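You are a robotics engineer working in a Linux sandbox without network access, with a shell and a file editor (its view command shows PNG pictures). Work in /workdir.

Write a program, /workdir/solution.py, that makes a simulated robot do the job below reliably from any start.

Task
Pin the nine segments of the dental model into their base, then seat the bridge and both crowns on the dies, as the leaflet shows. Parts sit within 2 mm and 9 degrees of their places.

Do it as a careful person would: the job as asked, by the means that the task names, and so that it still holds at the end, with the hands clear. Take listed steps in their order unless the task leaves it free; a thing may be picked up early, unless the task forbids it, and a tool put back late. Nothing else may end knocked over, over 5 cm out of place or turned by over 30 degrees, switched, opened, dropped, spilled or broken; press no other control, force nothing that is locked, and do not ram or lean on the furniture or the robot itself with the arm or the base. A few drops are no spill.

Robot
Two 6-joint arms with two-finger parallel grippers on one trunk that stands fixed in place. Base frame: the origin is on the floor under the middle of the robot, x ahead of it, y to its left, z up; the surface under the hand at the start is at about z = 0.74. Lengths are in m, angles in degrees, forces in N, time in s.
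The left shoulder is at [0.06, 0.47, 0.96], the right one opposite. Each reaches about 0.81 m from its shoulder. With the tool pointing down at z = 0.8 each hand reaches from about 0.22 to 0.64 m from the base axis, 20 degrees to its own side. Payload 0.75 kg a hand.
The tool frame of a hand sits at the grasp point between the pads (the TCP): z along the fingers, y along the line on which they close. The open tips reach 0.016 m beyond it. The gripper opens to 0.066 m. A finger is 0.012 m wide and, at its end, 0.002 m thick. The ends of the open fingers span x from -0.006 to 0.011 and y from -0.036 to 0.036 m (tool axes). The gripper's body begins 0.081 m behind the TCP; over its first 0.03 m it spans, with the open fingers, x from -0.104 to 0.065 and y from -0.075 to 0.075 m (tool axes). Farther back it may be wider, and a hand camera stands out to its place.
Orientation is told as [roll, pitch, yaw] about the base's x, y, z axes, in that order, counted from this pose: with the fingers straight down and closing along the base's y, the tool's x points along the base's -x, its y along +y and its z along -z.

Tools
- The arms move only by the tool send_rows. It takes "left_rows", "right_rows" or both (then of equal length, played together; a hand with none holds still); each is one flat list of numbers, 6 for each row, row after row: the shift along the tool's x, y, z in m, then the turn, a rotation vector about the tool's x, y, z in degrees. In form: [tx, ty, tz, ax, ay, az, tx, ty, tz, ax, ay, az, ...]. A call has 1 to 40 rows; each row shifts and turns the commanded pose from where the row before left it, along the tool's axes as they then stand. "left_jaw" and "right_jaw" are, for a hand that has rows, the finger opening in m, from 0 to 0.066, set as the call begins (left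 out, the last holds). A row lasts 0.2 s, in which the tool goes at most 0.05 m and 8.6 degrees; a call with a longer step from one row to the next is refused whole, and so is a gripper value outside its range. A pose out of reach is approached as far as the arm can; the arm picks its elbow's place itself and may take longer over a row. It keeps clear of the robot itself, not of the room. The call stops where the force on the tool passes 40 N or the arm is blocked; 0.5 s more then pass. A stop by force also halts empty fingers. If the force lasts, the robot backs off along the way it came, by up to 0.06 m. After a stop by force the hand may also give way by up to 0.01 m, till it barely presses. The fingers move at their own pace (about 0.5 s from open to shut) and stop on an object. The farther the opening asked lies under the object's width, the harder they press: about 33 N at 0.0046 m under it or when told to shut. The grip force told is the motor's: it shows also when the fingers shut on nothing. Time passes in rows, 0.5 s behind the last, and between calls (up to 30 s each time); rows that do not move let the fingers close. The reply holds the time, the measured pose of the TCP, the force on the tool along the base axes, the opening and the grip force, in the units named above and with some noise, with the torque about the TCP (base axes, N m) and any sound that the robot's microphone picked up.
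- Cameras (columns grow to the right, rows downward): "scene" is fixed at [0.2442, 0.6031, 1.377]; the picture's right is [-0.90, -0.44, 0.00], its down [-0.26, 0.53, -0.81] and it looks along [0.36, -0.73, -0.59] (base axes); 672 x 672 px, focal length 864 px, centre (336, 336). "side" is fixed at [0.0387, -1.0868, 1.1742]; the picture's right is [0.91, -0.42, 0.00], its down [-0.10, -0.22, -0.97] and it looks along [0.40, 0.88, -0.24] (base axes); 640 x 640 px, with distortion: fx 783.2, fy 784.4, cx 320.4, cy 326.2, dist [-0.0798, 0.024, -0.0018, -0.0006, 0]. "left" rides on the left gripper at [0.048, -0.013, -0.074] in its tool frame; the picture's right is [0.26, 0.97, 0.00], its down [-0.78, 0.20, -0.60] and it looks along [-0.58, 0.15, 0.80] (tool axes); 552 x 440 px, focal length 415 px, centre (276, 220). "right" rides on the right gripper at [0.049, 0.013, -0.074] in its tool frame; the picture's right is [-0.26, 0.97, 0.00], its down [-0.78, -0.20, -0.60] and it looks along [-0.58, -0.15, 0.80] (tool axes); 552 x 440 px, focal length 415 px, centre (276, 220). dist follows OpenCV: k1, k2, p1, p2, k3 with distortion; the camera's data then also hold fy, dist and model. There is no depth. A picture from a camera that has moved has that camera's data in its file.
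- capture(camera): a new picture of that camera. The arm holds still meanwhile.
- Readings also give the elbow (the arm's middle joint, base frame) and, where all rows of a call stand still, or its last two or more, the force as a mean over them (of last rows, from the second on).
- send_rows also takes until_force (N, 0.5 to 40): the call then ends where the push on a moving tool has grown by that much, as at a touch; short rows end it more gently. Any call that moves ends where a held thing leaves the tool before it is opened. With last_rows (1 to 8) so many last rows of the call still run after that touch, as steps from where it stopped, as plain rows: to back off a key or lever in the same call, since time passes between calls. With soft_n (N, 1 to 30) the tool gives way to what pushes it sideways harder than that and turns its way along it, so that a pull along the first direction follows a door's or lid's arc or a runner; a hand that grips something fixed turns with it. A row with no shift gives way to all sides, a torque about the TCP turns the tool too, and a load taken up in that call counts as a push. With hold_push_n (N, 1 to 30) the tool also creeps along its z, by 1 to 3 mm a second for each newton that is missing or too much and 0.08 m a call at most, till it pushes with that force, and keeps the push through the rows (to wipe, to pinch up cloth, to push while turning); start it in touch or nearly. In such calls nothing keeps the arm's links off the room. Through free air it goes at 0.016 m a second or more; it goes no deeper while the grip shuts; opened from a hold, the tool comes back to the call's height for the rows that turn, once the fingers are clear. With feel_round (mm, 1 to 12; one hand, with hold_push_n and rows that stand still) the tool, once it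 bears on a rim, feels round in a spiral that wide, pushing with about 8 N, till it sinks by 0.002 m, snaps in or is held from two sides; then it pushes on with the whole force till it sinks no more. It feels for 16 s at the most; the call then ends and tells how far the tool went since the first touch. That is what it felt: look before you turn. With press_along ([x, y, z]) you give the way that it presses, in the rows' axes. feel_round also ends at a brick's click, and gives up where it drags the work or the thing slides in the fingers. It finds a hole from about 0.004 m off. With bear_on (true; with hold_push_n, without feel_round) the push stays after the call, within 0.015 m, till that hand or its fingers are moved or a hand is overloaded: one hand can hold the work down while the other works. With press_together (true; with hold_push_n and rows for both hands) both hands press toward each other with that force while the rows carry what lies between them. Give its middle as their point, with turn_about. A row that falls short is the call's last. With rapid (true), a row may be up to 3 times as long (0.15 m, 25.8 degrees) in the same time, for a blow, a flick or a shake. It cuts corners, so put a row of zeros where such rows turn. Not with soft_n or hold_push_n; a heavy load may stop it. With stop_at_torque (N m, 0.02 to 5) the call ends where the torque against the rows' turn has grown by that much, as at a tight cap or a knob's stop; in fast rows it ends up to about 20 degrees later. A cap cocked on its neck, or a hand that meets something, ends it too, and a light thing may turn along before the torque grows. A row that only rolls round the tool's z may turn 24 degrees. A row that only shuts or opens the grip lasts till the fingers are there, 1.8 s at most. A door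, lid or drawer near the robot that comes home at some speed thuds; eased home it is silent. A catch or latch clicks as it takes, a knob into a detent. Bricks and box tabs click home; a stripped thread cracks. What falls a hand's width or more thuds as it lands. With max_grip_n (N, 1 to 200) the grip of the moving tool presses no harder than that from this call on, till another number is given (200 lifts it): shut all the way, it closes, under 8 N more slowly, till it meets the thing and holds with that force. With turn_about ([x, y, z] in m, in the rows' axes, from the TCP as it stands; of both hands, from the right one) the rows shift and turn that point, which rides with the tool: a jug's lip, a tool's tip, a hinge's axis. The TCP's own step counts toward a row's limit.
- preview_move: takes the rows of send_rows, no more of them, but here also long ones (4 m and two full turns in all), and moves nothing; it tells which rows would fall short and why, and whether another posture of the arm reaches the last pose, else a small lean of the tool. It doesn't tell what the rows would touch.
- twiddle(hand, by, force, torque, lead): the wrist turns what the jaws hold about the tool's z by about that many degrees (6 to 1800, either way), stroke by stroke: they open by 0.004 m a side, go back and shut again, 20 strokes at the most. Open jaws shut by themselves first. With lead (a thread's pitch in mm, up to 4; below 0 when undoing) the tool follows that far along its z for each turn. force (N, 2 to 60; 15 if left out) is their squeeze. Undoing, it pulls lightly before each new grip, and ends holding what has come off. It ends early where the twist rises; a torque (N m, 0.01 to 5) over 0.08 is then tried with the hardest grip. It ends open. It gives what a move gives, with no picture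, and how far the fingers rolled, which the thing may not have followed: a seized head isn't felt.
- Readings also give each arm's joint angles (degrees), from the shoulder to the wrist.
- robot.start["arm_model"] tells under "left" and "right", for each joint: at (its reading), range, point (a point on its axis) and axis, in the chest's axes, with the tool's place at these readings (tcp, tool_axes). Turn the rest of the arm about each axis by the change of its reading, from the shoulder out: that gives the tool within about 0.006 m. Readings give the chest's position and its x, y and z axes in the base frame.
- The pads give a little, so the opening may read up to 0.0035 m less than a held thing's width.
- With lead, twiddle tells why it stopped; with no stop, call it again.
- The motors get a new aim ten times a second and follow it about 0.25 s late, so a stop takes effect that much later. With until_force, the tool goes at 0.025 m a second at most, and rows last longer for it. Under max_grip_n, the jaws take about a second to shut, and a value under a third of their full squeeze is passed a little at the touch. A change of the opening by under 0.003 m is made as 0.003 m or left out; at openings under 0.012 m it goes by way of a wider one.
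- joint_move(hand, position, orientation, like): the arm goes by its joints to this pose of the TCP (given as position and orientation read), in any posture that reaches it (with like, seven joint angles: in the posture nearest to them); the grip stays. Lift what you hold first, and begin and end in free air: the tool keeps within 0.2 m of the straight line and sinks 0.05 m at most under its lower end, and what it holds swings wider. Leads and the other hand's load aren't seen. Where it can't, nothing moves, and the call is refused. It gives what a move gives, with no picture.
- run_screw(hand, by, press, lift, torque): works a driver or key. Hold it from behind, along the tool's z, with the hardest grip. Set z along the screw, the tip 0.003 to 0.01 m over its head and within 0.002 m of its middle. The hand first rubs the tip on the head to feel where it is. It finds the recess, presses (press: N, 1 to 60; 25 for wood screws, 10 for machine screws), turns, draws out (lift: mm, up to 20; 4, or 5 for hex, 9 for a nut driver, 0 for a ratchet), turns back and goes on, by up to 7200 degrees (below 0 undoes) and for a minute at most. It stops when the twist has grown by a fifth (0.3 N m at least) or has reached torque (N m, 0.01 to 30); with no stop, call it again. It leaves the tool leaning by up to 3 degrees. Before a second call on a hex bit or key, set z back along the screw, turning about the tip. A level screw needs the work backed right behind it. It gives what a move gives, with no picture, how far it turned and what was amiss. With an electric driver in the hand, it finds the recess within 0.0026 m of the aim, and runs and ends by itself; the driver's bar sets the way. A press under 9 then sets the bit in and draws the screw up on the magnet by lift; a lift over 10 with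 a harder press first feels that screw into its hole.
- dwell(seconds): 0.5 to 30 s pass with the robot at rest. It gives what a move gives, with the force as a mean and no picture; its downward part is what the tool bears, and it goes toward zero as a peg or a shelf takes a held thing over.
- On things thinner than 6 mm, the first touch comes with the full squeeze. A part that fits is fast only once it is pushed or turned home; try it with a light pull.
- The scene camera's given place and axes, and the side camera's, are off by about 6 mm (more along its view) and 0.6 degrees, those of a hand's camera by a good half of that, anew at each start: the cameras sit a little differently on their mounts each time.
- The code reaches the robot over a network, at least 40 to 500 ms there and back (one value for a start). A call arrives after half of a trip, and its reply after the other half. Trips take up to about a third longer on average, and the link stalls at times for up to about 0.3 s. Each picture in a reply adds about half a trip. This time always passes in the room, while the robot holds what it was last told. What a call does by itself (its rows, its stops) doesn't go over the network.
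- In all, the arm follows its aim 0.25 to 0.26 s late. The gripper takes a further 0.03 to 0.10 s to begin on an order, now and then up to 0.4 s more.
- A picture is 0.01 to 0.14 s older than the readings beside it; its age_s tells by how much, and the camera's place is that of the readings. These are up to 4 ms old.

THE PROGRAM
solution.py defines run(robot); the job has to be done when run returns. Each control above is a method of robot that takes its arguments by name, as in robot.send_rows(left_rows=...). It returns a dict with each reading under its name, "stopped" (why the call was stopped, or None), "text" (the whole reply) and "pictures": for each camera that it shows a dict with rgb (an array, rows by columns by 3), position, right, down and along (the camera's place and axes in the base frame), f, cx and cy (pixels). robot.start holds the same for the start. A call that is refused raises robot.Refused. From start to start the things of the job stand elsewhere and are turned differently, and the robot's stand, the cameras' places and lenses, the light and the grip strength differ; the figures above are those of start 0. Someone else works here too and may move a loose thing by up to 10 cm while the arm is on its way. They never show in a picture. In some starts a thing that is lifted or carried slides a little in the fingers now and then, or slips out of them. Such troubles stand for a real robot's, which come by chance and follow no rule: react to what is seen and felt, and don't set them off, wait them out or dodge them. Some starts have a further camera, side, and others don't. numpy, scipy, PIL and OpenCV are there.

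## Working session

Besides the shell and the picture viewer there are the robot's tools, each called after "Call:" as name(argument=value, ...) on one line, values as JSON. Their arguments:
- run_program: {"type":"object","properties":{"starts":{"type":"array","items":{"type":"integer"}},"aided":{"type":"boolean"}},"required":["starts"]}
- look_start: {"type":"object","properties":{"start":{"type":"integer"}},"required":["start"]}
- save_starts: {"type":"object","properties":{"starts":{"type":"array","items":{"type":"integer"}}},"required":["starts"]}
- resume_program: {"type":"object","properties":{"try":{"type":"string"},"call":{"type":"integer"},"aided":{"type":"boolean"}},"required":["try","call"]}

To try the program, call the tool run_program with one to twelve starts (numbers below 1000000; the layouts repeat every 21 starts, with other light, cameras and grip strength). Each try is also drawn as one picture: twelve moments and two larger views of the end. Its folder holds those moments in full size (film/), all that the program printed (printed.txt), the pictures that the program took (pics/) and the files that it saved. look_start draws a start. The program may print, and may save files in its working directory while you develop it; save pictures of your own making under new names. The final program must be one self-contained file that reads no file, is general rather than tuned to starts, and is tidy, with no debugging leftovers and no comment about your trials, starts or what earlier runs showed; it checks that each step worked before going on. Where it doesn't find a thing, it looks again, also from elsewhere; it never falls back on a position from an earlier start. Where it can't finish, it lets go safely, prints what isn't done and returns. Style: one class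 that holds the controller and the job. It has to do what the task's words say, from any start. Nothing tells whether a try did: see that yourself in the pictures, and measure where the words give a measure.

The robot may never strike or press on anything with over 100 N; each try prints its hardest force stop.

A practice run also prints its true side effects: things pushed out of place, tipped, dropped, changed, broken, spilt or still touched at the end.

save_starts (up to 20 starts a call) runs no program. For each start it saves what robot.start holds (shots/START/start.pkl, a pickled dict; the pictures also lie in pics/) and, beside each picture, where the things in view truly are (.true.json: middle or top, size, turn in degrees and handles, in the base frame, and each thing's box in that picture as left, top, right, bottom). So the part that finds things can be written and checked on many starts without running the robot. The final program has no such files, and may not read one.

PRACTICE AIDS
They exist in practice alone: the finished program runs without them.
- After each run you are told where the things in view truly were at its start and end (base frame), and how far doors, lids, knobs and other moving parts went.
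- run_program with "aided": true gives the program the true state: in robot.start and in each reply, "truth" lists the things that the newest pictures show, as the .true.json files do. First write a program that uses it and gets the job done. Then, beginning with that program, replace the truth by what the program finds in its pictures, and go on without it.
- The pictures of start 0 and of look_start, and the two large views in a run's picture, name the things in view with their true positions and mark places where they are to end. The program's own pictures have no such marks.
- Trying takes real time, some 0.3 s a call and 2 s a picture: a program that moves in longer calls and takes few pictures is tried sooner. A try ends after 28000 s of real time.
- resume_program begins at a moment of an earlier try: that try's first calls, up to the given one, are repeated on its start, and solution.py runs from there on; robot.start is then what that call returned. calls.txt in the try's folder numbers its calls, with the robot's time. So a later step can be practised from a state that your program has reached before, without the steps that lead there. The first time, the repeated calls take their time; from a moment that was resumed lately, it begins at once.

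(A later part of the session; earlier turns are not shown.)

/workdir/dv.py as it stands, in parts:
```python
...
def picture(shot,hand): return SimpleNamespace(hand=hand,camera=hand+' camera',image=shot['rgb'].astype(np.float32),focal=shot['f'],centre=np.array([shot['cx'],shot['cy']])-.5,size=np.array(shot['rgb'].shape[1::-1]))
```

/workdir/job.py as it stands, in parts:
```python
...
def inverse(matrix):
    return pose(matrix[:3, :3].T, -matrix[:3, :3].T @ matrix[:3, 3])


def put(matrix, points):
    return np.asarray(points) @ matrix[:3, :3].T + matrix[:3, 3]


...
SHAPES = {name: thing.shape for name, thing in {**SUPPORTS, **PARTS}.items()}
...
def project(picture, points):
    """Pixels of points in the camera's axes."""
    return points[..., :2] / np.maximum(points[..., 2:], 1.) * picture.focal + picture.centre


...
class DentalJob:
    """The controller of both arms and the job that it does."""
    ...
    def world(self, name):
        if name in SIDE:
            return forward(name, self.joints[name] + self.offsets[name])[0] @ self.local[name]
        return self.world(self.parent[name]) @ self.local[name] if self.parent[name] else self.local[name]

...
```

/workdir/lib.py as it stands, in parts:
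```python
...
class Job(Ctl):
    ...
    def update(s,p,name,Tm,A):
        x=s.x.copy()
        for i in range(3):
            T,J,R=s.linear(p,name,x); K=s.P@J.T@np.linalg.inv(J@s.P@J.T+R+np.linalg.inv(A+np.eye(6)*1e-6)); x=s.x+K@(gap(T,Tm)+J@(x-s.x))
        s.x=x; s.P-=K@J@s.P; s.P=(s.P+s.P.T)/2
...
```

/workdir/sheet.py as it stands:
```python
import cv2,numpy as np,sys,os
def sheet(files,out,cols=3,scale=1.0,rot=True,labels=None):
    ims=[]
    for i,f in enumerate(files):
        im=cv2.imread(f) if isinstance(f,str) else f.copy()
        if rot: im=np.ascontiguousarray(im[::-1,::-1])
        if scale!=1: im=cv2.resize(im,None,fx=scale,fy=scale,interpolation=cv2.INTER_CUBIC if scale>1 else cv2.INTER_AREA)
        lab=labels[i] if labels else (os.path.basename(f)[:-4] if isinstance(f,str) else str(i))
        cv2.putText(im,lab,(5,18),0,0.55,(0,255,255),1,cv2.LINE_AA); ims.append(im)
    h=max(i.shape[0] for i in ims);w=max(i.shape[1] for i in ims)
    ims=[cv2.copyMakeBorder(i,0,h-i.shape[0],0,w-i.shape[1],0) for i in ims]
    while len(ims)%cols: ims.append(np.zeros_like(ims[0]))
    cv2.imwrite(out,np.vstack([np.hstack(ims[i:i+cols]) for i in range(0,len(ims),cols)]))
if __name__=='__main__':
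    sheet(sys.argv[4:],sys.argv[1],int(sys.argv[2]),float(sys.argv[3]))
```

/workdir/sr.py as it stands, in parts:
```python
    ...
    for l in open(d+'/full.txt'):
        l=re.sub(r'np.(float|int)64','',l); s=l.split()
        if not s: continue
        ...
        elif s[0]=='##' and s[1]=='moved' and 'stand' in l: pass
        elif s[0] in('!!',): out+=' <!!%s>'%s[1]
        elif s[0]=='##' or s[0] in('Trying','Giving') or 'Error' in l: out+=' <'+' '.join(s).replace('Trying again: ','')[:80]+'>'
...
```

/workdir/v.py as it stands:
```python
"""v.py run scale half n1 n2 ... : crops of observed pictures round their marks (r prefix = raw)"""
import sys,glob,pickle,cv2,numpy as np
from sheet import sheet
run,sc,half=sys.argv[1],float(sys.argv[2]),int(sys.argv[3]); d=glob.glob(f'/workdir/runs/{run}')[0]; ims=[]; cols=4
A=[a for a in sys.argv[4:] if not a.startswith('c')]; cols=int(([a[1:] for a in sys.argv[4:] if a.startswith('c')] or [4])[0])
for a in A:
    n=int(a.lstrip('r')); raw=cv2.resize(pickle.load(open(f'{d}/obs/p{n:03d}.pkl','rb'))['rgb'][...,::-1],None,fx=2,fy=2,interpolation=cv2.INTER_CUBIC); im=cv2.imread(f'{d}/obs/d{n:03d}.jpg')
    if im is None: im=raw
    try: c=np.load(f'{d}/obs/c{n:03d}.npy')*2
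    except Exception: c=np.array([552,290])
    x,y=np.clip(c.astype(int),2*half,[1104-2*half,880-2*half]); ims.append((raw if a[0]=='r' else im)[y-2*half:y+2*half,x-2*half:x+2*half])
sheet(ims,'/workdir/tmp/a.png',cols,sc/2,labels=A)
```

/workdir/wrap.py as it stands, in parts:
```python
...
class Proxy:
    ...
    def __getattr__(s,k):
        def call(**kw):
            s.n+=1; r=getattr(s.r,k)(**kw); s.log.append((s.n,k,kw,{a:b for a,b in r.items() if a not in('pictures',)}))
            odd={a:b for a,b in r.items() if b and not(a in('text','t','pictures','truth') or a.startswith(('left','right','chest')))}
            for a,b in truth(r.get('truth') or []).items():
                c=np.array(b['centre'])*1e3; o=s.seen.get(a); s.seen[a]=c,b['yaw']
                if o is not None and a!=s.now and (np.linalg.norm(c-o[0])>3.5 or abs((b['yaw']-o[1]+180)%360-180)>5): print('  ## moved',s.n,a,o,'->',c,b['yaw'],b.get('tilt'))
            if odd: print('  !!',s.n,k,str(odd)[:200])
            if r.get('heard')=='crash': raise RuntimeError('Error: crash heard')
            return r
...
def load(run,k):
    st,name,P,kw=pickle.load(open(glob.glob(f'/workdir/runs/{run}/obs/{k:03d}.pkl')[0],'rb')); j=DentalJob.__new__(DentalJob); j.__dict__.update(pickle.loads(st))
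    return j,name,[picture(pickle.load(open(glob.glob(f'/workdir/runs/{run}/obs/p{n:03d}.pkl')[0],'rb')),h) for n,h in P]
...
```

```bash
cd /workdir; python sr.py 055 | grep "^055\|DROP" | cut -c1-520
```

```text
055_start101
 blue@532  DROP(507,-370,745) @580 |r11 r0 t47 g w13.2/13.5 PASS@610 g g w5.5/6.4 e-2 rel4.5 S[0.1 -0.1 0.1|-0 -0 0]
 red@695  DROP(317,190,745) @742 |l9 r1 t-20 <a move was refused (it found no way there; nothing moved).> |l10 r1 t22 g g w13.2/13.4 PASS@792 <a move was refused (it found no way there; nothing moved).> PASS@804 g w5.5/6.4 e-1 rel3.7 S[-0.1 -0.1 -0.0|0 -0 -0]
 silver@1064  DROP(467,-330,744) @1109 SEAR@1130 odd0.49 |r11 r1 t-34 g w6.0/7.0 LAYI@1236 |r2 r- t39 <the silver bridge is not where it was.> SEAR@1305 odd0.45 |r5 r4 t-9 <the silver bridge is not where it was.> |r4 r- t29 <the silver bridge is not where it was.> |r6 r4 t-19 <the silver bridge is not where it was.> |r3 r- t34 g w9.1/10.0 e-1 e-3 rel2.2 S[-0.1 0.1 0.1|0 1 0]
 gold@1517  DROP(341,-141,745) @1564 SEAR@1589 odd1.09 |r3 r3 t-37 g w8.9/10.0 LAYI@1691 |r2 r- t34 g g w8.9/10.1 e1 e1 e1 e0 e0 e0 e1 e1 e1 e1 e1 e1 e1 e1 e1 e1 e1 e1 e1 e1 e1 e1 e1 e1 <the gold crown does not go in.> e0 e0 e0 e1 e1 e1 e1 e1 e1 e1 e1 e1 e1 e1 e1 e1 e1 e1 e1 e1 e1 e2 e1 e1 <the gold crown does not go in.> e1 e1 e1 e1 e1 e1 e1 e1 e1 e2 e2 e2 e1 e1 e1 e1 e1 e1 e1 e1 e1 e1 e1 e1 <the gold crown does not go in.> LAYI@2378 |r2 r- t40 <if s.robot.n>getattr(s,'began',0)+s.budget: raise RuntimeError('Error
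055_start102
 red@519  DROP(358,126,745) @567 |l7 r1 t48 g w13.0/13.5 PASS@595 <!!605> <a move was stopped (stopped (left hand): the arm was blocked (hand on the robot'> PASS@606 <!!607> <!!608> <!!609> <!!610> <!!611> <!!612> <!!613> <!!614> <!!615> <!!616> <!!617> <!!618> <!!621> <!!622> <!!624> <!!625> <!!627> <!!628> <!!629> <!!630> <!!631> g <!!633> <!!634> <!!635> <!!636> <!!637> <!!638> <!!639> <!!640> <!!641> <!!642> <!!643> <!!644> <!!645> <!!646> <!!647> <!!648> g <!!650> <!!651> <!!652> <!!653> <!!654> <!!655> <!!656
 green@710 <!!711> <!!712> <!!713> <!!714> <!!715> <!!716> <!!717> <!!718> <!!719>  DROP(353,446,747) @767 <!!768> <!!769> <!!770> <!!772> <!!773> |l8 r3 t-20 <!!775> <!!776> <!!777> <!!778> <!!779> <!!781> <!!782> <!!784> <!!785> <!!786> <!!787> <!!788> g <!!790> w12.8/12.0 <!!791> <!!792> <!!793> PASS@794 <!!795> <!!796> <!!797> <!!798> <!!799> <!!800> <!!801> <!!802> <!!803> <!!804> <!!805> <!!806> <!!807> <!!808> <!!809> <!!810> <!!811> <!!812> <!!813> <!!816> <!!817> <!!819> <!!820> <!!822> <!!823> <!!824> g <
 back@875 <!!876> <!!877> <!!878> <!!879> <!!880>  DROP(397,-310,747) @931 <!!932> <!!933> <!!934> <!!936> <!!937> <!!938> |r12 r1 t46 <!!940> <!!941> <!!942> <!!943> <!!944> <!!945> <!!947> <!!948> <!!949> <!!950> <!!952> <!!953> <!!954> <!!955> <!!956> <!!957> <!!958> <!!959> <!!960> g <!!962> w16.2/15.7 <!!963> <!!964> <!!965> PASS@966 <!!967> <!!968> <!!969> <!!970> <!!971> <!!972> <!!973> <!!974> <!!975> <!!976> <!!977> <!!978> <!!979> <!!980> <!!981> <!!982> <!!983> <!!984> <!!985> <!!986> <!!987> <!!988> <!!
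 silver@1069 <!!1070> <!!1071> <!!1072> <!!1073> <!!1074> <!!1075>  DROP(267,-120,744) @1116 <!!1117> <!!1118> <!!1120> <!!1121> <!!1122> |r10 r1 t-38 <!!1124> <!!1125> <!!1126> <!!1127> <!!1128> <the silver bridge is not where it was.> <!!1130> <!!1131> <!!1132> <!!1133> <!!1134> <!!1135> <!!1136> <!!1137> <!!1138> <!!1140> <!!1141> <!!1142> <!!1143> <!!1145> <!!1146> <!!1147> <!!1148> <!!1150> <!!1151> <!!1152> <!!1153> <!!1154> <!!1156> <!!1157> <!!1158> <!!1159> SEAR@1160 <!!1161> <!!1162> <!!1163> <!!1165> <!!
055_start103
 blue@457  DROP(366,-78,745) @504 SEAR@529 odd0.39 |r10 r1 t44 g w13.6/13.5 PASS@638 g g g g g g g w5.6/6.4 e-4 rel3.6 S[-0.1 -0.0 -0.1|-0 -0 -0]
 back@942  DROP(447,-434,748) @985 SEAR@1008 odd0.37 |r8 r3 t48 g g g g w9.8/10.4 e-0 e-1 e-0 rel2.6 S[-0.0 0.0 -0.1|0 -1 0]
 white@1345 TURN@1352 <!!1365> <a move was stopped (stopped in row 6 (right hand): the held thing left the tool;> TURN@1376 <## moved 1390 tile (array([ 575., -230., 743.]), -59.0) -> [ 570. -234. 743.] -6> <## moved 1391 tile (array([ 570., -234., 743.]), -64.0) -> [ 564. -238. 743.] -6> <## moved 1392 tile (array([ 564., -238., 743.]), -69.0) -> [ 559. -244. 743.] -7> <## moved 1393 tile (array([ 559., -244., 743.]), -74.0) -> [ 554. -248. 743.] -7>  DROP(345,-370,745) @1448 |r5 r12 t-30 g w9.4/9.9 LAYI@1474 |r2 
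055_start104
 red@469  DROP(325,206,745) @529 SEAR@551 odd0.37 |l7 r1 t47 g w13.3/13.5 PASS@657 <the red die is not in the hand.> PASS@679 <the red die is not in the hand.> PASS@690 <the red die is not in the hand.> LAYI@706 |l9 r1 t40 g g g w13.3/13.5 PASS@766 g w5.6/6.4 e-3 rel3.2 S[-0.2 -0.1 -0.0|-0 -0 1]
 silver@1027  DROP(465,-318,744) @1087 |r17 r1 t-31 <the silver bridge is not where it was.> SEAR@1132 odd0.37 |r14 r1 t-38 <the silver bridge is not where it was.> SEAR@1247 odd0.39 |r10 r3 t-11 <the silver bridge is not where it was.> |r11 r3 t39 g g g g g g g <the fingers get no hold on the silver bridge.> |r10 r1 t-35 <the silver bridge is not where it was.> |r10 r3 t-6 <the silver bridge is not where it was.> |r10 r1 t-28 g g w7.7/10.0 LAYI@1601 SEAR@1640 odd0.34 odd0.08 |r6 r4 t-17 <!!1755> <a move was stoppe
```

```bash
cd /workdir && grep '!!' runs/055_start102/full.txt | head -4 | cut -c1-330; grep '!!' runs/055_start102/full.txt | sed -E 's/^ *!! [0-9]+ [a-z_]+ //' | cut -c1-60 | sort | uniq -c; grep '!!' runs/055_start10[134]/full.txt | cut -c1-300; grep -B6 -A3 '!! 605' runs/055_start102/full.txt | cut -c1-200; sed -i "s/elif s\[0\] in('!!',): out+=' <!!%s>'%s\[1\]/elif s[0] in('!!',): out+=' <!!%s>'%s[1] if 'stopped' in l or 'heard' in l else ''/" sr.py; python sr.py 055 | grep "^055\|DROP" | sed -E 's/(e-?[0-9] ){5,}/e.. /g; s/the (silver bridge|white crown|gold crown)//g' | grep "^055\|silver\|white\| red\| green\| back" | tail -12 | cut -c1-900
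```

```text
  !! 605 joint_move {'stopped': "stopped (left hand): the arm was blocked (hand on the robot's body); the commanded pose is now the measured one", 'stops so far': 1, 'stopped (left hand)': "the arm was blocked (hand on t
  !! 607 joint_move {'stops so far': 1}
  !! 608 joint_move {'stops so far': 1}
  !! 609 dwell {'stops so far': 1}
      1 {'stopped': "stopped (left hand): the arm was blocked (hand 
   1105 {'stops so far': 1}
runs/055_start103/full.txt:  !! 1365 send_rows {'stopped': 'stopped in row 6 (right hand): the held thing left the tool; the commanded pose is now the measured one', 'stopped in row 6 (right hand)': 'the held thing left the tool; the commanded pos
runs/055_start104/full.txt:  !! 1755 joint_move {'stopped': 'stopped (right hand): the force on the tool passed its limit at 40 N (the readings are from after the stop); the commanded pose is now the measured one', 'stops so far': '1, the hardest a
runs/055_start104/full.txt:  !! 1756 send_rows {'stops so far': '1, the hardest at 40 N'}
runs/055_start104/full.txt:  !! 1757 joint_move {'stops so far': '1, the hardest at 40 N'}
runs/055_start104/full.txt:  !! 1758 joint_move {'stops so far': '1, the hardest at 40 N'}
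runs/055_start104/full.txt:  !! 1759 joint_move {'stops so far': '1, the hardest at 40 N'}
runs/055_start104/full.txt:  !! 1760 joint_move {'stops so far': '1, the hardest at 40 N'}
runs/055_start104/full.txt:  !! 1761 joint_move {'stops so far': '1, the hardest at 40 N'}
runs/055_start104/full.txt:  !! 1762 joint_move {'stops so far': '1, the hardest at 40 N'}
runs/055_start104/full.txt:  !! 1763 send_rows {'stops so far': '1, the hardest at 40 N'}
runs/055_start104/full.txt:  !! 1764 joint_move {'stops so far': '1, the hardest at 40 N'}
runs/055_start104/full.txt:  !! 1765 dwell {'stops so far': '1, the hardest at 40 N'}
runs/055_start104/full.txt:  !! 1767 joint_move {'stops so far': '1, the hardest at 40 N'}
runs/055_start104/full.txt:  !! 1768 joint_move {'stops so far': '1, the hardest at 40 N'}
runs/055_start104/full.txt:  !! 1769 joint_move {'stops so far': '1, the hardest at 40 N'}
runs/055_start104/full.txt:  !! 1770 dwell {'stops so far': '1, the hardest at 40 N'}
runs/055_start104/full.txt:  !! 1772 joint_move {'stops so far': '1, the hardest at 40 N'}
runs/055_start104/full.txt:  !! 1773 send_rows {'stops so far': '1, the hardest at 40 N'}
runs/055_start104/full.txt:  !! 1774 joint_move {'stops so far': '1, the hardest at 40 N'}
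runs/055_start104/full.txt:  !! 1775 dwell {'stops so far': '1, the hardest at 40 N'}
runs/055_start104/full.txt:  !! 1777 joint_move {'stops so far': '1, the hardest at 40 N'}
runs/055_start104/full.txt:  !! 1778 joint_move {'stops so far': '1, the hardest at 40 N'}
runs/055_start104/full.txt:  !! 1779 joint_move {'stops so far': '1, the hardest at 40 N'}
runs/055_start104/full.txt:  !! 1780 dwell {'stops so far': '1, the hardest at 40 N'}
runs/055_start104/full.txt:  !! 1782 joint_move {'stops so far': '1, the hardest at 40 N'}
runs/055_start104/full.txt:  !! 1783 dwell {'stops so far': '1, the hardest at 40 N'}
runs/055_start104/full.txt:  !! 1785 joint_move {'stops so far': '1, the hardest at 40 N'}
runs/055_start104/full.txt:  !! 1786 joint_move {'stops so far': '1, the hardest at 40 N'}
runs/055_start104/full.txt:  !! 1787 dwell {'stops so far': '1, the hardest at 40 N'}
runs/055_start104/full.txt:  !! 1789 joint_move {'stops so far': '1, the hardest at 40 N'}
runs/055_start104/full.txt:  !! 1790 joint_move {'stops so far': '1, the hardest at 40 N'}
runs/055_start104/full.txt:  !! 1791 dwell {'stops so far': '1, the hardest at 40 N'}
runs/055_start104/full.txt:  !! 1793 joint_move {'stops so far': '1, the hardest at 40 N'}
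runs/055_start104/full.txt:  !! 1794 joint_move {'stops so far': '1, the hardest at 40 N'}
runs/055_start104/full.txt:  !! 1795 dwell {'stops so far': '1, the hardest at 40 N'}
runs/055_start104/full.txt:  !! 1797 joint_move {'stops so far': '1, the hardest at 40 N'}
runs/055_start104/full.txt:  !! 1798 joint_move {'stops so far': '1, the hardest at 40 N'}
runs/055_start104/full.txt:  !! 1799 joint_move {'stops so far': '1, the hardest at 40 N'}
runs/055_start104/full.txt:  !! 1800 joint_move {'stops so far': '1, the hardest at 40 N'}
runs/055_start104/full.txt:  !! 1801 dwell {'stops so far': '1, the hardest at 40 N'}
runs/055_start104/full.txt:  !! 1803 joint_move {'stops so far': '1, the hardest at 40 N'}
runs/055_start104/full.txt:  !! 1804 dwell {'stops so far': '1, the hardest at 40 N'}
runs/055_start104/full.txt:  !! 1806 joint_move {'stops so far': '1, the hardest at 40 N'}
runs/055_start104/full.txt:  !! 1807 joint_move {'stops so far': '1, the hardest at 40 N'}
runs/055_start104/full.txt:  !! 1808 dwell {'stops so far': '1, the hardest at 40 N'}
runs/055_start104/full.txt:  !! 1810 joint_move {'stops so far': '1, the hardest at 40 N'}
runs/055_start104/full.txt:  !! 1811 dwell {'stops so far': '1, the hardest at 40 N'}
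runs/055_start104/full.txt:  !! 1813 joint_move {'stops so far': '1, the hardest at 40 N'}
runs/055_start104/full.txt:  !! 1814 joint_move {'stops so far': '1, the hardest at 40 N'}
runs/055_start104/full.txt:  !! 1815 dwell {'stops so far': '1, the hardest at 40 N'}
runs/055_start104/full.txt:  !! 1817 joint_move {'stops so far': '1, the hardest at 40 N'}
runs/055_start104/full.txt:  !! 1818 send_rows {'stops so far': '1, the hardest at 40 N'}
runs/055_start104/full.txt:  !! 1819 joint_move {'stops so far': '1, the hardest at 40 N'}
runs/055_start104/full.txt:  !! 1820 dwell {'stops so far': '1, the hardest at 40 N'}
runs/055_start104/full.txt:  !! 1822 joint_move {'stops so far': '1, the hardest at 40 N'}
runs/055_start104/full.txt:  !! 1823 joint_move {'stops so far': '1, the hardest at 40 N'}
runs/055_start104/full.txt:  !! 1824 dwell {'stops so far': '1, the hardest at 40 N'}
runs/055_start104/full.txt:  !! 1826 joint_move {'stops so far': '1, the hardest at 40 N'}
runs/055_start104/full.txt:  !! 1827 joint_move {'stops so far': '1, the hardest at 40 N'}
runs/055_start104/full.txt:  !! 1828 dwell {'stops so far': '1, the hardest at 40 N'}
runs/055_start104/full.txt:  !! 1830 joint_move {'stops so far': '1, the hardest at 40 N'}
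runs/055_start104/full.txt:  !! 1831 joint_move {'stops so far': '1, the hardest at 40 N'}
runs/055_start104/full.txt:  !! 1832 dwell {'stops so far': '1, the hardest at 40 N'}
runs/055_start104/full.txt:  !! 1834 joint_move {'stops so far': '1, the hardest at 40 N'}
runs/055_start104/full.txt:  !! 1835 joint_move {'stops so far': '1, the hardest at 40 N'}
runs/055_start104/full.txt:  !! 1836 joint_move {'stops so far': '1, the hardest at 40 N'}
runs/055_start104/full.txt:  !! 1837 joint_move {'stops so far': '1, the hardest at 40 N'}
runs/055_start104/full.txt:  !! 1838 dwell {'stops so far': '1, the hardest at 40 N'}
runs/055_start104/full.txt:  !! 1840 joint_move {'stops so far': '1, the hardest at 40 N'}
runs/055_start104/full.txt:  !! 1841 dwell {'stops so far': '1, the hardest at 40 N'}
runs/055_start104/full.txt:  !! 1843 joint_move {'stops so far': '1, the hardest at 40 N'}
runs/055_start104/full.txt:  !! 1844 joint_move {'stops so far': '1, the hardest at 40 N'}
runs/055_start104/full.txt:  !! 1845 dwell {'stops so far': '1, the hardest at 40 N'}
runs/055_start104/full.txt:  !! 1847 joint_move {'stops so far': '1, the hardest at 40 N'}
runs/055_start104/full.txt:  !! 1848 dwell {'stops so far': '1, the hardest at 40 N'}
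runs/055_start104/full.txt:  !! 1850 joint_move {'stops so far': '1, the hardest at 40 N'}
runs/055_start104/full.txt:  !! 1851 joint_move {'stops so far': '1, the hardest at 40 N'}
runs/055_start104/full.txt:  !! 1852 joint_move {'stops so far': '1, the hardest at 40 N'}
runs/055_start104/full.txt:  !! 1853 dwell {'stops so far': '1, the hardest at 40 N'}
runs/055_start104/full.txt:  !! 1855 joint_move {'stops so far': '1, the hardest at 40 N'}
runs/055_start104/full.txt:  !! 1856 joint_move {'stops so far': '1, the hardest at 40 N'}
runs/055_start104/full.txt:  !! 1857 joint_move {'stops so far': '1, the hardest at 40 N'}
runs/055_start104/full.txt:  !! 1858 dwell {'stops so far': '1, the hardest at 40 N'}
runs/055_start104/full.txt:  !! 1860 joint_move {'stops so far': '1, the hardest at 40 N'}
runs/055_start104/full.txt:  !! 1861 joint_move {'stops so far': '1, the hardest at 40 N'}
runs/055_start104/full.txt:  !! 1862 joint_move {'stops so far': '1, the hardest at 40 N'}
runs/055_start104/full.txt:  !! 1863 joint_move {'stops so far': '1, the hardest at 40 N'}
runs/055_start104/full.txt:  !! 1864 dwell {'stops so far': '1, the hardest at 40 N'}
runs/055_start104/full.txt:  !! 1866 joint_move {'stops so far': '1, the hardest at 40 N'}
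runs/055_start104/full.txt:  !! 1867 joint_move {'stops so far': '1, the hardest at 40 N'}
runs/055_start104/full.txt:  !! 1868 joint_move {'stops so far': '1, the hardest at 40 N'}
runs/055_start104/full.txt:  !! 1869 joint_move {'stops so far': '1, the hardest at 40 N'}
runs/055_start104/full.txt:  !! 1870 send_rows {'stops so far': '1, the hardest at 40 N'}
runs/055_start104/full.txt:  !! 1871 joint_move {'stopped': 'stopped (right hand): the force on the tool passed its limit at 49 N (the readings are from after the stop); the commanded pose is now the measured one', 'stops so far': '2, the hardest a
runs/055_start104/full.txt:  !! 1872 send_rows {'stops so far': '2, the hardest at 49 N'}
runs/055_start104/full.txt:  !! 1873 joint_move {'stops so far': '2, the hardest at 49 N'}
runs/055_start104/full.txt:  !! 1874 joint_move {'stops so far': '2, the hardest at 49 N'}
runs/055_start104/full.txt:  !! 1875 joint_move {'stops so far': '2, the hardest at 49 N'}
runs/055_start104/full.txt:  !! 1876 joint_move {'stops so far': '2, the hardest at 49 N'}
runs/055_start104/full.txt:  !! 1877 joint_move {'stops so far': '2, the hardest at 49 N'}
runs/055_start104/full.txt:  !! 1878 joint_move {'stops so far': '2, the hardest at 49 N'}
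runs/055_start104/full.txt:  !! 1879 send_rows {'stops so far': '2, the hardest at 49 N'}
runs/055_start104/full.txt:  !! 1880 joint_move {'stops so far': '2, the hardest at 49 N'}
runs/055_start104/full.txt:  !! 1881 dwell {'stops so far': '2, the hardest at 49 N'}
runs/055_start104/full.txt:  !! 1883 joint_move {'stops so far': '2, the hardest at 49 N'}
runs/055_start104/full.txt:  !! 1884 joint_move {'stops so far': '2, the hardest at 49 N'}
runs/055_start104/full.txt:  !! 1885 joint_move {'stops so far': '2, the hardest at 49 N'}
runs/055_start104/full.txt:  !! 1886 joint_move {'stops so far': '2, the hardest at 49 N'}
runs/055_start104/full.txt:  !! 1887 dwell {'stops so far': '2, the hardest at 49 N'}
runs/055_start104/full.txt:  !! 1889 joint_move {'stops so far': '2, the hardest at 49 N'}
runs/055_start104/full.txt:  !! 1890 joint_move {'stops so far': '2, the hardest at 49 N'}
runs/055_start104/full.txt:  !! 1891 joint_move {'stops so far': '2, the hardest at 49 N'}
runs/055_start104/full.txt:  !! 1892 joint_move {'stops so far': '2, the hardest at 49 N'}
runs/055_start104/full.txt:  !! 1893 joint_move {'stops so far': '2, the hardest at 49 N'}
runs/055_start104/full.txt:  !! 1894 send_rows {'stops so far': '2, the hardest at 49 N'}
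runs/055_start104/full.txt:  !! 1895 joint_move {'stopped': 'stopped (right hand): the force on the tool passed its limit at 48 N (the readings are from after the stop); the commanded pose is now the measured one', 'stops so far': '3, the hardest a
runs/055_start104/full.txt:  !! 1896 joint_move {'stops so far': '3, the hardest at 49 N'}
runs/055_start104/full.txt:  !! 1897 dwell {'stops so far': '3, the hardest at 49 N'}
runs/055_start104/full.txt:  !! 1898 joint_move {'stops so far': '3, the hardest at 49 N'}
runs/055_start104/full.txt:  !! 1899 joint_move {'stops so far': '3, the hardest at 49 N'}
runs/055_start104/full.txt:  !! 1900 joint_move {'stops so far': '3, the hardest at 49 N'}
runs/055_start104/full.txt:  !! 1901 send_rows {'stops so far': '3, the hardest at 49 N'}
runs/055_start104/full.txt:  !! 1902 joint_move {'stops so far': '3, the hardest at 49 N'}
runs/055_start104/full.txt:  !! 1903 dwell {'stops so far': '3, the hardest at 49 N'}
    m592 l [-0.1  0.6  0.5] 0.1
    m593 l [0.1 1.1 0.1] 0.3
  o165 c595l red 0.99/58 [-0.5 -0.   0.2] [1.1 0.2 2.7] 0.2s
   carry inf 3.22842731112089
  ## passing red die 595
   meet [365.4  -63.42 978.  ] [array([  53.,   35.,  104.,  156.,   66., -148.]), array([49., 11., 90.,  7., 51., 67.])]
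  !! 605 joint_move {'stopped': "stopped (left hand): the arm was blocked (hand on the robot's body); the commanded pose is now the measured one", 'stops so far': 1, 'stopped (left hand)': "the arm wa
Trying again: a move was stopped (stopped (left hand): the arm was blocked (hand on the robot's body); the commanded pose is now the measured one).
  o166 c606l red 0.93/62 [ 0.2  0.2 -0.1] [ 1.1 -1.2 -0.4] 0.2s
   carry inf 4.02788102061028
 silver@1064  DROP(467,-330,744) @1109 SEAR@1130 odd0.49 |r11 r1 t-34 g w6.0/7.0 LAYI@1236 |r2 r- t39 < is not where it was.> SEAR@1305 odd0.45 |r5 r4 t-9 < is not where it was.> |r4 r- t29 < is not where it was.> |r6 r4 t-19 < is not where it was.> |r3 r- t34 g w9.1/10.0 e-1 e-3 rel2.2 S[-0.1 0.1 0.1|0 1 0]
055_start102
 red@519  DROP(358,126,745) @567 |l7 r1 t48 g w13.0/13.5 PASS@595 <!!605> <a move was stopped (stopped (left hand): the arm was blocked (hand on the robot'> PASS@606 g g g w5.5/6.4 e-2 rel4.0 S[0.1 0.0 -0.1|0 -0 -0]
 green@710  DROP(353,446,747) @767 |l8 r3 t-20 g w12.8/12.0 PASS@794 g w5.8/6.4 e-2 rel3.7 S[-0.0 -0.0 0.0|-1 0 0]
 back@875  DROP(397,-310,747) @931 |r12 r1 t46 g w16.2/15.7 PASS@966 g g w8.7/10.7 e-2 rel4.1 S[0.4 -0.1 -0.1|1 0 1]
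 silver@1069  DROP(267,-120,744) @1116 |r10 r1 t-38 < is not where it was.> SEAR@1160 odd0.33 |r5 r4 t-11 g w7.5/10.0 LAYI@1267 |r2 r- t36 g w9.0/10.0 e.. < is not to be seen at its seat.> e.. < does not go in.> LAYI@1723 |r34 r1 t-15 < is not where it was.> |r3 r- t38 g w9.3/10.0 e.. <if s.robot.n>getattr(s,'began',0)+s.budget: raise RuntimeError('Error: over budg> <RuntimeError: Error: over budget>
055_start103
 back@942  DROP(447,-434,748) @985 SEAR@1008 odd0.37 |r8 r3 t48 g g g g w9.8/10.4 e-0 e-1 e-0 rel2.6 S[-0.0 0.0 -0.1|0 -1 0]
 white@1345 TURN@1352 <!!1365> <a move was stopped (stopped in row 6 (right hand): the held thing left the tool;> TURN@1376 <## moved 1390 tile (array([ 575., -230., 743.]), -59.0) -> [ 570. -234. 743.] -6> <## moved 1391 tile (array([ 570., -234., 743.]), -64.0) -> [ 564. -238. 743.] -6> <## moved 1392 tile (array([ 564., -238., 743.]), -69.0) -> [ 559. -244. 743.] -7> <## moved 1393 tile (array([ 559., -244., 743.]), -74.0) -> [ 554. -248. 743.] -7>  DROP(345,-370,745) @1448 |r5 r12 t-30 g w9.4/9.9 LAYI@1474 |r2 r- t41 < is not where it was.> |r3 r- t37 < is not where it was.> |r3 r- t39 < is not where it was.> |r2 r- t37 < is not where it was.> |r2 r- t39 < is not where it was.> |r2 r- t39 < is not where it was.> |r3 r- t38 < is not where it was.> |r3 r- t37 < is not where it was.> <## FAILED  could not be fitted> <Giving up:  could not be fitted.>
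055_start104
 red@469  DROP(325,206,745) @529 SEAR@551 odd0.37 |l7 r1 t47 g w13.3/13.5 PASS@657 <the red die is not in the hand.> PASS@679 <the red die is not in the hand.> PASS@690 <the red die is not in the hand.> LAYI@706 |l9 r1 t40 g g g w13.3/13.5 PASS@766 g w5.6/6.4 e-3 rel3.2 S[-0.2 -0.1 -0.0|-0 -0 1]
 silver@1027  DROP(465,-318,744) @1087 |r17 r1 t-31 < is not where it was.> SEAR@1132 odd0.37 |r14 r1 t-38 < is not where it was.> SEAR@1247 odd0.39 |r10 r3 t-11 < is not where it was.> |r11 r3 t39 g g g g g g g <the fingers get no hold on .> |r10 r1 t-35 < is not where it was.> |r10 r3 t-6 < is not where it was.> |r10 r1 t-28 g g w7.7/10.0 LAYI@1601 SEAR@1640 odd0.34 odd0.08 |r6 r4 t-17 <!!1755> <a move was stopped (stopped (right hand): the force on the tool passed its limit> SEAR@1781 odd0.49 |r29 r2 t21 <!!1871> <a move was stopped (stopped (right hand): the force on the tool passed its limit> |r29 r2 t20 <!!1895> <a move was stopped (stopped (right hand): the force on the tool passed its limit> <## FAILED  could not be fitted> <Giving up:  could not be fitted.>
```

```bash
cd /workdir && sed -i "s/a in('text','t','pictures','truth')/a in('text','t','pictures','truth','stops so far')/" wrap.py && for r in 101 102 103 104; do echo $r; grep "tried\|^== \(lost\)*\(silver\|gold\|white\)" runs/055_start$r/full.txt | sed -n '/== silver/,$p' | sed -E 's/np.(float|int)64//g; s/array//g; s/[()]//g; s/ +/ /g; s/\.0,/,/g' | cut -c1-135 | head -22; done
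```

```text
101
== silver call 1064 t 1123.4
== lostsilver call 1109 t 1169.7
 tried c1113 75 18s [4, 15.3, 4, 14.7, 4, 12.6, 4, 11.0] [ 464. -327. 751.] true [ 467., -330., 744.], -144.0
 tried c1117 10 2s [None, 20.5, None, 20, 1, 16.6, 2, 16.4] [ 469. -323. 744.] true [ 467., -330., 744.], -144.0
 tried c1208 75 17s [4, 16.7, 4, 15.7, 4, 13.6, 4, 12.9] [ 465. -327. 751.] true [ 467., -330., 744.], -144.0
 tried c1211 10 2s [1, 24.1, None, 20.4, 1, 18.7, 4, 11.6] [ 469. -324. 744.] true [ 467., -330., 744.], -144.0
 tried c1257 75 16s [3, 9.7, 2, 9.2, None, 9.2, 4, 6.2] [ 351. -210. 745.] true [ 350., -214., 744.], -101.0
 tried c1261 10 2s [None, 16.5, None, 7.5, 3, 5.3, 2, 4.5] [ 352. -210. 744.] true [ 350., -214., 744.], -101.0
 tried c1287 75 19s [None, 25.8, None, 13.8, 3, 13.4, 2, 8.4] [ 351. -210. 744.] true [ 350., -214., 744.], -101.0
 tried c1291 10 2s [None, 6.5, None, 5.8, 3, 3.9, 2, 2.3] [ 353. -211. 744.] true [ 350., -214., 744.], -101.0
 tried c1381 75 19s [None, 9.7, 3, 8.1, 4, 6.8, 4, 5.9] [ 352. -210. 744.] true [ 350., -214., 744.], -101.0
 tried c1385 10 2s [4, 17.2, None, 4.4, 3, -1.2, 2, -1.5] [ 353. -211. 751.] true [ 350., -214., 744.], -101.0
 tried c1403 75 15s [None, 21.5, 4, 13.8, None, 10.5, None, 8.5] [ 350. -210. 744.] true [ 350., -214., 744.], -101.0
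 tried c1407 10 2s [2, 10.6, None, 10.4, 2, 3.6, 1, 2.5] [ 354. -208. 744.] true [ 350., -214., 744.], -101.0
 tried c1425 75 18s [4, 15.1, 4, 10.7, 1, 9.6, 4, 9.1] [ 352. -207. 751.] true [ 350., -214., 744.], -101.0
 tried c1429 10 2s [2, 8.5, 4, 6.8, None, 6.2, 4, 4.1] [ 353. -207. 744.] true [ 350., -214., 744.], -101.0
 tried c1446 75 20s [None, 19.1, None, 18.9, None, 13.8, 3, 8.4] [ 352. -210. 744.] true [ 350., -214., 744.], -101.0
 tried c1450 10 2s [None, 17.8, 4, 14.2, None, 12.3, 2, 12.1] [ 351. -211. 744.] true [ 350., -214., 744.], -101.0
== gold call 1517 t 1772.1
== lostgold call 1564 t 1823.0
 tried c1665 270 64s [17, 27.9, 11, 27.6, 2, 27.5, 9, 27.3] [ 342. -137. 745.] true [ 341., -141., 745.], 85.0
 tried c1669 36 6s [1, 25, 4, 24.7, 2, 24.6, 17, 24.6] [ 341. -136. 744.] true [ 341., -141., 745.], 85.0
102
== silver call 1069 t 1545.3
== lostsilver call 1116 t 1612.2
 tried c1119 75 20s [1, 7.1, None, 6.8, 1, 6.3, 1, 5.0] [ 268. -125. 744.] true [ 267., -120., 744.], -104.0
 tried c1123 10 2s [1, 11.6, None, 8.2, 1, 4.2, 4, 3.4] [ 269. -126. 744.] true [ 267., -120., 744.], -104.0
 tried c1139 75 16s [1, 15.9, None, 14, None, 12.8, 2, 12.1] [ 269. -122. 744.] true [ 267., -120., 744.], -104.0
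 tried c1144 10 2s [2, 12, None, 10.2, 3, 7.9, 4, 5.1] [ 271. -123. 744.] true [ 267., -120., 744.], -104.0
 tried c1236 75 20s [1, 13, 4, 10.4, 3, 9.9, 4, 9.4] [ 269. -122. 744.] true [ 267., -120., 744.], -104.0
 tried c1240 10 2s [2, 13.3, 2, 12.3, 1, 8.7, None, 8.1] [ 270. -123. 744.] true [ 267., -120., 744.], -104.0
 tried c1291 75 19s [3, 14.9, 4, 14.7, 2, 14.3, 4, 14.2] [ 422. -403. 745.] true [ 425., -398., 744.], 76.0
 tried c1294 10 2s [1, 26.4, None, 25.3, 1, 24.9, None, 16.8] [ 423. -401. 744.] true [ 425., -398., 744.], 76.0
 tried c1742 75 19s [None, 22.1, None, 21.6, 1, 18.3, 1, 17.8] [ 448. -422. 744.] true [ 450., -415., 744.], -74.0
 tried c1746 10 1s [1, 33.3, 1, 32.3, None, 21.9, None, 20.6] [ 448. -421. 744.] true [ 450., -415., 744.], -74.0
 tried c1767 75 16s [None, 28.9, None, 23.7, 4, 18.1, 4, 17.1] [ 446. -421. 744.] true [ 450., -415., 744.], -74.0
 tried c1771 10 2s [1, 22, None, 20.8, None, 19.2, 1, 18.7] [ 447. -421. 744.] true [ 450., -415., 744.], -74.0
103
== silver call 1185 t 1297.3
== gold call 1265 t 1381.6
== white call 1345 t 1467.1
== lostwhite call 1448 t 1590.0
 tried c1452 270 61s [4, 27, 7, 27, 12, 27, 9, 26.1] [ 344. -370. 745.] true [ 345., -370., 745.], -25.0
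 tried c1455 36 7s [14, 15.1, 10, 15.1, 5, 15.1, 7, 15.0] [ 344. -369. 745.] true [ 345., -370., 745.], -25.0
 tried c1496 270 70s [None, 17.2, 3, 16.9, None, 16.9, None, 16.8] [ 330. -125. 744.] true [ 332., -127., 744.], -34.0
 tried c1500 36 7s [None, 18.4, None, 17.8, 15, 13.2, 4, 13.2] [ 330. -126. 744.] true [ 332., -127., 744.], -34.0
 tried c1524 270 67s [None, 16.6, None, 16.4, None, 16.4, None, 16.4] [ 330. -126. 744.] true [ 332., -127., 744.], -34.0
 tried c1529 36 7s [None, 17.9, None, 17.9, 3, 13, 5, 12.3] [ 330. -126. 744.] true [ 332., -127., 744.], -34.0
 tried c1557 270 65s [None, 19.4, None, 18.9, None, 18.4, None, 18.4] [ 331. -126. 744.] true [ 332., -127., 744.], -34.0
 tried c1562 36 7s [None, 14.8, None, 14.5, 4, 12.6, 14, 12.0] [ 330. -126. 744.] true [ 332., -127., 744.], -34.0
 tried c1586 270 63s [None, 14.8, None, 14.6, None, 14.3, None, 14.1] [ 330. -125. 744.] true [ 332., -127., 744.], -34.0
 tried c1592 36 6s [None, 12.9, None, 12.8, 13, 8.9, 9, 8.9] [ 330. -126. 744.] true [ 332., -127., 744.], -34.0
 tried c1612 270 61s [None, 10, None, 10, None, 9.8, None, 9.5] [ 330. -126. 744.] true [ 332., -127., 744.], -34.0
 tried c1617 36 8s [None, 22.3, None, 21.2, 3, 16.6, 5, 16.2] [ 330. -126. 744.] true [ 332., -127., 744.], -34.0
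 tried c1637 270 54s [None, 10.8, None, 10.8, None, 10.8, None, 10.7] [ 330. -126. 744.] true [ 332., -127., 744.], -34.0
 tried c1641 36 6s [None, 14.4, 10, 13.7, None, 13.6, 7, 13.2] [ 331. -126. 744.] true [ 332., -127., 744.], -34.0
 tried c1663 270 62s [None, 16, None, 16, None, 15.8, None, 15.6] [ 330. -125. 744.] true [ 332., -127., 744.], -34.0
 tried c1670 36 5s [None, 11.8, 3, 6.1, 11, 6, 7, 5.8] [ 331. -126. 744.] true [ 332., -127., 744.], -34.0
 tried c1690 270 61s [None, 18.6, None, 18.3, None, 18.3, None, 18.2] [ 331. -126. 744.] true [ 332., -127., 744.], -34.0
 tried c1695 36 6s [None, 13.1, None, 13.1, 8, 9.5, 2, 9.1] [ 331. -126. 744.] true [ 332., -127., 744.], -34.0
104
== silver call 1027 t 1125.8
== lostsilver call 1087 t 1187.3
 tried c1091 75 16s [1, 12.3, 4, 8.9, 1, 8.4, 1, 8.3] [ 463. -321. 744.] true [ 465., -318., 744.], 77.0
 tried c1095 10 2s [None, 3.9, 2, 3.3, 1, 3.2, None, 2.3] [ 463. -318. 744.] true [ 465., -318., 744.], 77.0
 tried c1115 75 17s [1, 22.4, 1, 14.4, 3, 13, 2, 9.5] [ 462. -318. 744.] true [ 465., -318., 744.], 77.0
 tried c1119 10 2s [3, 15.1, 1, 8.9, 4, 7, 2, 6.1] [ 462. -321. 744.] true [ 465., -318., 744.], 77.0
 tried c1210 75 17s [None, 13.4, None, 12, 4, 9.3, 1, 8.8] [ 464. -318. 744.] true [ 465., -318., 744.], 77.0
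 tried c1214 10 3s [1, 12.7, 4, 9.1, 3, 6.1, 2, 3.6] [ 463. -318. 744.] true [ 465., -318., 744.], 77.0
 tried c1231 75 16s [1, 16.8, 1, 14.1, 4, 11.7, 2, 9.9] [ 462. -318. 744.] true [ 465., -318., 744.], 77.0
 tried c1234 10 2s [4, 15.6, 2, 3.1, 4, 2.7, 3, 2.6] [ 464. -318. 751.] true [ 465., -318., 744.], 77.0
 tried c1323 75 19s [3, 20.3, 1, 17.3, 1, 11.2, 1, 8.8] [ 463. -318. 745.] true [ 465., -318., 744.], 77.0
 tried c1326 10 2s [3, 24, 3, 15, 1, 9.3, 4, 7.5] [ 463. -318. 744.] true [ 465., -318., 744.], 77.0
 tried c1347 75 17s [3, 16.9, 4, 10.1, 4, 8.8, 2, 7.6] [ 463. -318. 744.] true [ 465., -318., 744.], 77.0
 tried c1351 10 2s [1, 14.2, 3, 10.6, 2, 7.8, 1, 7.3] [ 463. -319. 744.] true [ 465., -318., 744.], 77.0
 tried c1523 75 21s [1, 11.8, 3, 8.8, 1, 8.2, 4, 8.2] [ 462. -317. 744.] true [ 465., -318., 744.], 77.0
 tried c1527 10 2s [1, 17.9, None, 14.8, 1, 3, 2, 2.1] [ 462. -317. 744.] true [ 465., -318., 744.], 77.0
 tried c1543 75 21s [2, 15, 1, 12, None, 8.9, 3, 8.2] [ 466. -319. 744.] true [ 465., -318., 744.], 77.0
 tried c1547 10 2s [3, 14.8, None, 9.3, 2, 8.5, 1, 6.6] [ 463. -319. 745.] true [ 465., -318., 744.], 77.0
 tried c1565 75 18s [1, 18.3, 3, 17.5, 4, 11.2, 1, 10.1] [ 463. -318. 744.] true [ 465., -318., 744.], 77.0
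 tried c1570 10 2s [1, 22.7, 3, 12.3, None, 7.3, None, 3.7] [ 462. -317. 744.] true [ 465., -318., 744.], 77.0
 tried c1622 75 21s [3, 16, 3, 14.8, 3, 13.6, 2, 12.2] [ 441. -401. 744.] true [ 444., -398., 745.], 79.0
 tried c1626 10 2s [1, 6.3, 4, 6.2, 4, 3.4, None, 2.7] [ 439. -400. 744.] true [ 444., -398., 745.], 79.0
```

```bash
cd /workdir && cat > v2.py <<'EOF'
"""v2.py half scale run:n ... : raw crops round the best try_places pose (or marks)"""
from wrap import *
from sheet import sheet
half,sc=int(sys.argv[1]),float(sys.argv[2]); ims=[]; labs=[]
for a in sys.argv[3:]:
    run,ns=a.split(':'); d=glob.glob('runs/*'+run)[-1]
    for n in map(int,ns.split(',')):
        rgb=pickle.load(open(f'{d}/obs/p{n:03d}.pkl','rb'))
        if os.path.exists(f'{d}/obs/t{n:03d}.pkl'):
            st,name,P,(places,_)=pickle.load(open(f'{d}/obs/t{n:03d}.pkl','rb')); j=DentalJob.__new__(DentalJob); j.__dict__.update(pickle.loads(st)); p=picture(rgb,P[0][1])
            c=project(p,put(inverse(j.world(p.camera)),put(places[0],SHAPES[name].middle)))
        else: c=np.load(f'{d}/obs/c{n:03d}.npy')
        x,y=np.clip(c.astype(int),half,[552-half,440-half]); ims.append(cv2.resize(rgb['rgb'][y-half:y+half,x-half:x+half,::-1],None,fx=sc,fy=sc,interpolation=cv2.INTER_CUBIC)); labs.append(f'{run[-3:]}:{n}')
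sheet(ims,'/workdir/tmp/a.png',5,1,labels=labs)
EOF
python v2.py 36 3 055_start101:1113,1117,1257,1261,1385,1665,1669 055_start102:1119,1123,1291,1294,1746 055_start104:1091,1095,1326 055_start103:1452,1455,1496,1500,1529
```

```text
(no output)
```

View /workdir/tmp/a.png

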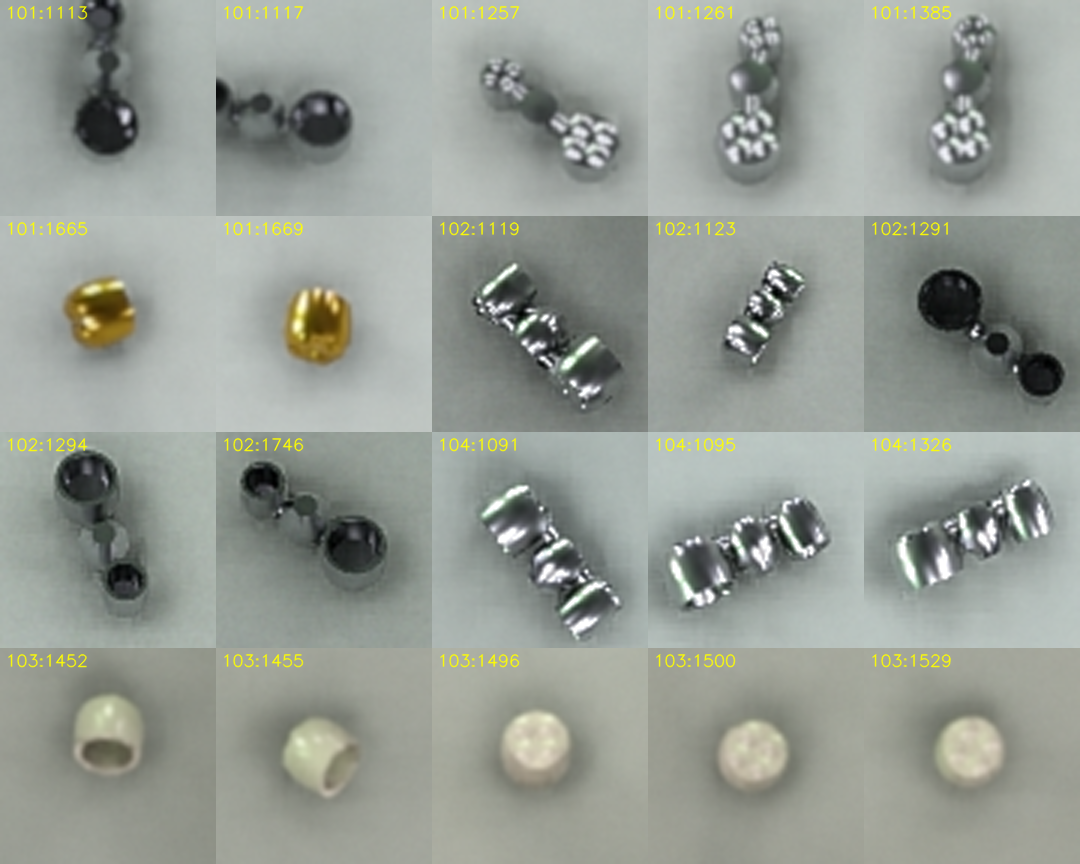

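```bash
cd /workdir && sed -n '/tried c1500/,/tried c1557/p' runs/055_start103/full.txt | grep -v "^    m" | cut -c1-110 | head -24;  sed -n '/tried c1261/,/tried c1287/p' runs/055_start101/full.txt | grep -v "^    m" | cut -c1-110
```

```text
   tried c1500 36 7s [(None, np.float64(18.4)), (None, np.float64(17.8)), (np.int64(15), np.float64(13.2)), (n
  o358 c1500r white 0.86/36 [ 0. -0. -0.] [-0.7  0.2 -0.2] 0.1s
   cost 2.2610060369924745
   plan right 2.2610060369924745 None 10.088832301182418 [np.float64(174.0), np.float64(41.0)] [np.float64(35.
  o359 c1507r white 0.42/71 [-0.7 -0.3  0.1] [0.6 1.8 0.1] 0.1s
  o360 c1507r white FAIL 0.24/72 [0. 0. 0.] [0. 0. 0.] 0.3s
  o361 c1507r white 0.44/70 [-1.1 -0.5 -0.2] [ 0.8  2.1 -0.3] 0.4s
   shown white 0.42/71
  o362 c1512r white 0.34/71 [-0.5  0.1 -0.2] [ 0.4  0.2 -0.2] 0.1s
  o363 c1512r white 0.31/72 [0.7 0.8 0. ] [ 0.5  0.1 -0. ] 0.3s
  o364 c1512r white 0.38/71 [-1.3 -0.3 -0.4] [-0.6 -0.2  2.8] 0.4s
   shown white 0.34/71
Trying again: the white crown is not where it was.
   tried c1524 270 67s [(None, np.float64(16.6)), (None, np.float64(16.4)), (None, np.float64(16.4)), (None, n
   tried c1529 36 7s [(None, np.float64(17.9)), (None, np.float64(17.9)), (np.int64(3), np.float64(13.0)), (np
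  o365 c1529r white 0.81/36 [-0.1  0.1 -0.2] [0.4 1.1 0.1] 0.2s
   cost 2.69306841302512
   plan right 2.69306841302512 None 10.10115741618906 [np.float64(175.0), np.float64(37.0)] [np.float64(40.0),
  o366 c1538r white 0.42/69 [-0.5  0.1 -0.1] [-2.4  0.   0.1] 0.2s
  o367 c1538r white FAIL 0.23/71 [0. 0. 0.] [0. 0. 0.] 0.4s
  o368 c1538r white 0.45/69 [-0.9 -0.1 -0.5] [-2.3  0.2  1.6] 0.5s
   shown white 0.42/69
  o369 c1541r white 0.40/71 [-0.6 -0.1 -0.2] [0.4 0.  0.2] 0.2s
  o370 c1541r white FAIL 0.28/71 [0. 0. 0.] [0. 0. 0.] 0.4s
   tried c1261 10 2s [(None, np.float64(16.5)), (None, np.float64(7.5)), (np.int64(3), np.float64(5.3)), (np.i
  o306 c1261r silver 0.55/71 [ 0.3  0.2 -0.6] [ 0.  -1.2  0.4] 0.2s
   cost 2.274507610875958
   plan right 2.274507610875958 None 10.014406836469838 [np.float64(-87.0), np.float64(39.0)] [np.float64(7.0)
  o307 c1270r silver 0.46/105 [-0.9  0.  -0. ] [ 0.6  1.9 -0.9] 0.2s
  o308 c1270r silver 0.42/106 [-0.9  0.1 -0.2] [ 0.7  1.6 -1.1] 0.3s
  o309 c1270r silver FAIL 0.04/97 [0. 0. 0.] [0. 0. 0.] 0.4s
   shown silver 0.46/105
  o310 c1275r silver 0.33/135 [-0.1 -0.2  0. ] [ 0.4 -0.  -0. ] 0.2s
  o311 c1275r silver 0.34/135 [-0.2 -0.2  0.1] [ 0.5  0.  -0.1] 0.4s
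  o312 c1275r silver FAIL 0.07/80 [0. 0. 0.] [0. 0. 0.] 0.5s
   shown silver 0.33/135
Trying again: the silver bridge is not where it was.
   tried c1287 75 19s [(None, np.float64(25.8)), (None, np.float64(13.8)), (np.int64(3), np.float64(13.4)), (n
```

```bash
cd /workdir && python v.py 055_start103 2.2 55 r1507 1507 r1512 1512 c4 && cp tmp/a.png tmp/b.png && python v.py 055_start101 2.2 55 r1270 1270 r1275 1275 c4 && python -c "
import cv2,numpy as np
cv2.imwrite('/workdir/tmp/a.png',np.vstack([cv2.imread('/workdir/tmp/b.png'),cv2.imread('/workdir/tmp/a.png')]))"
```

```text
(no output)
```

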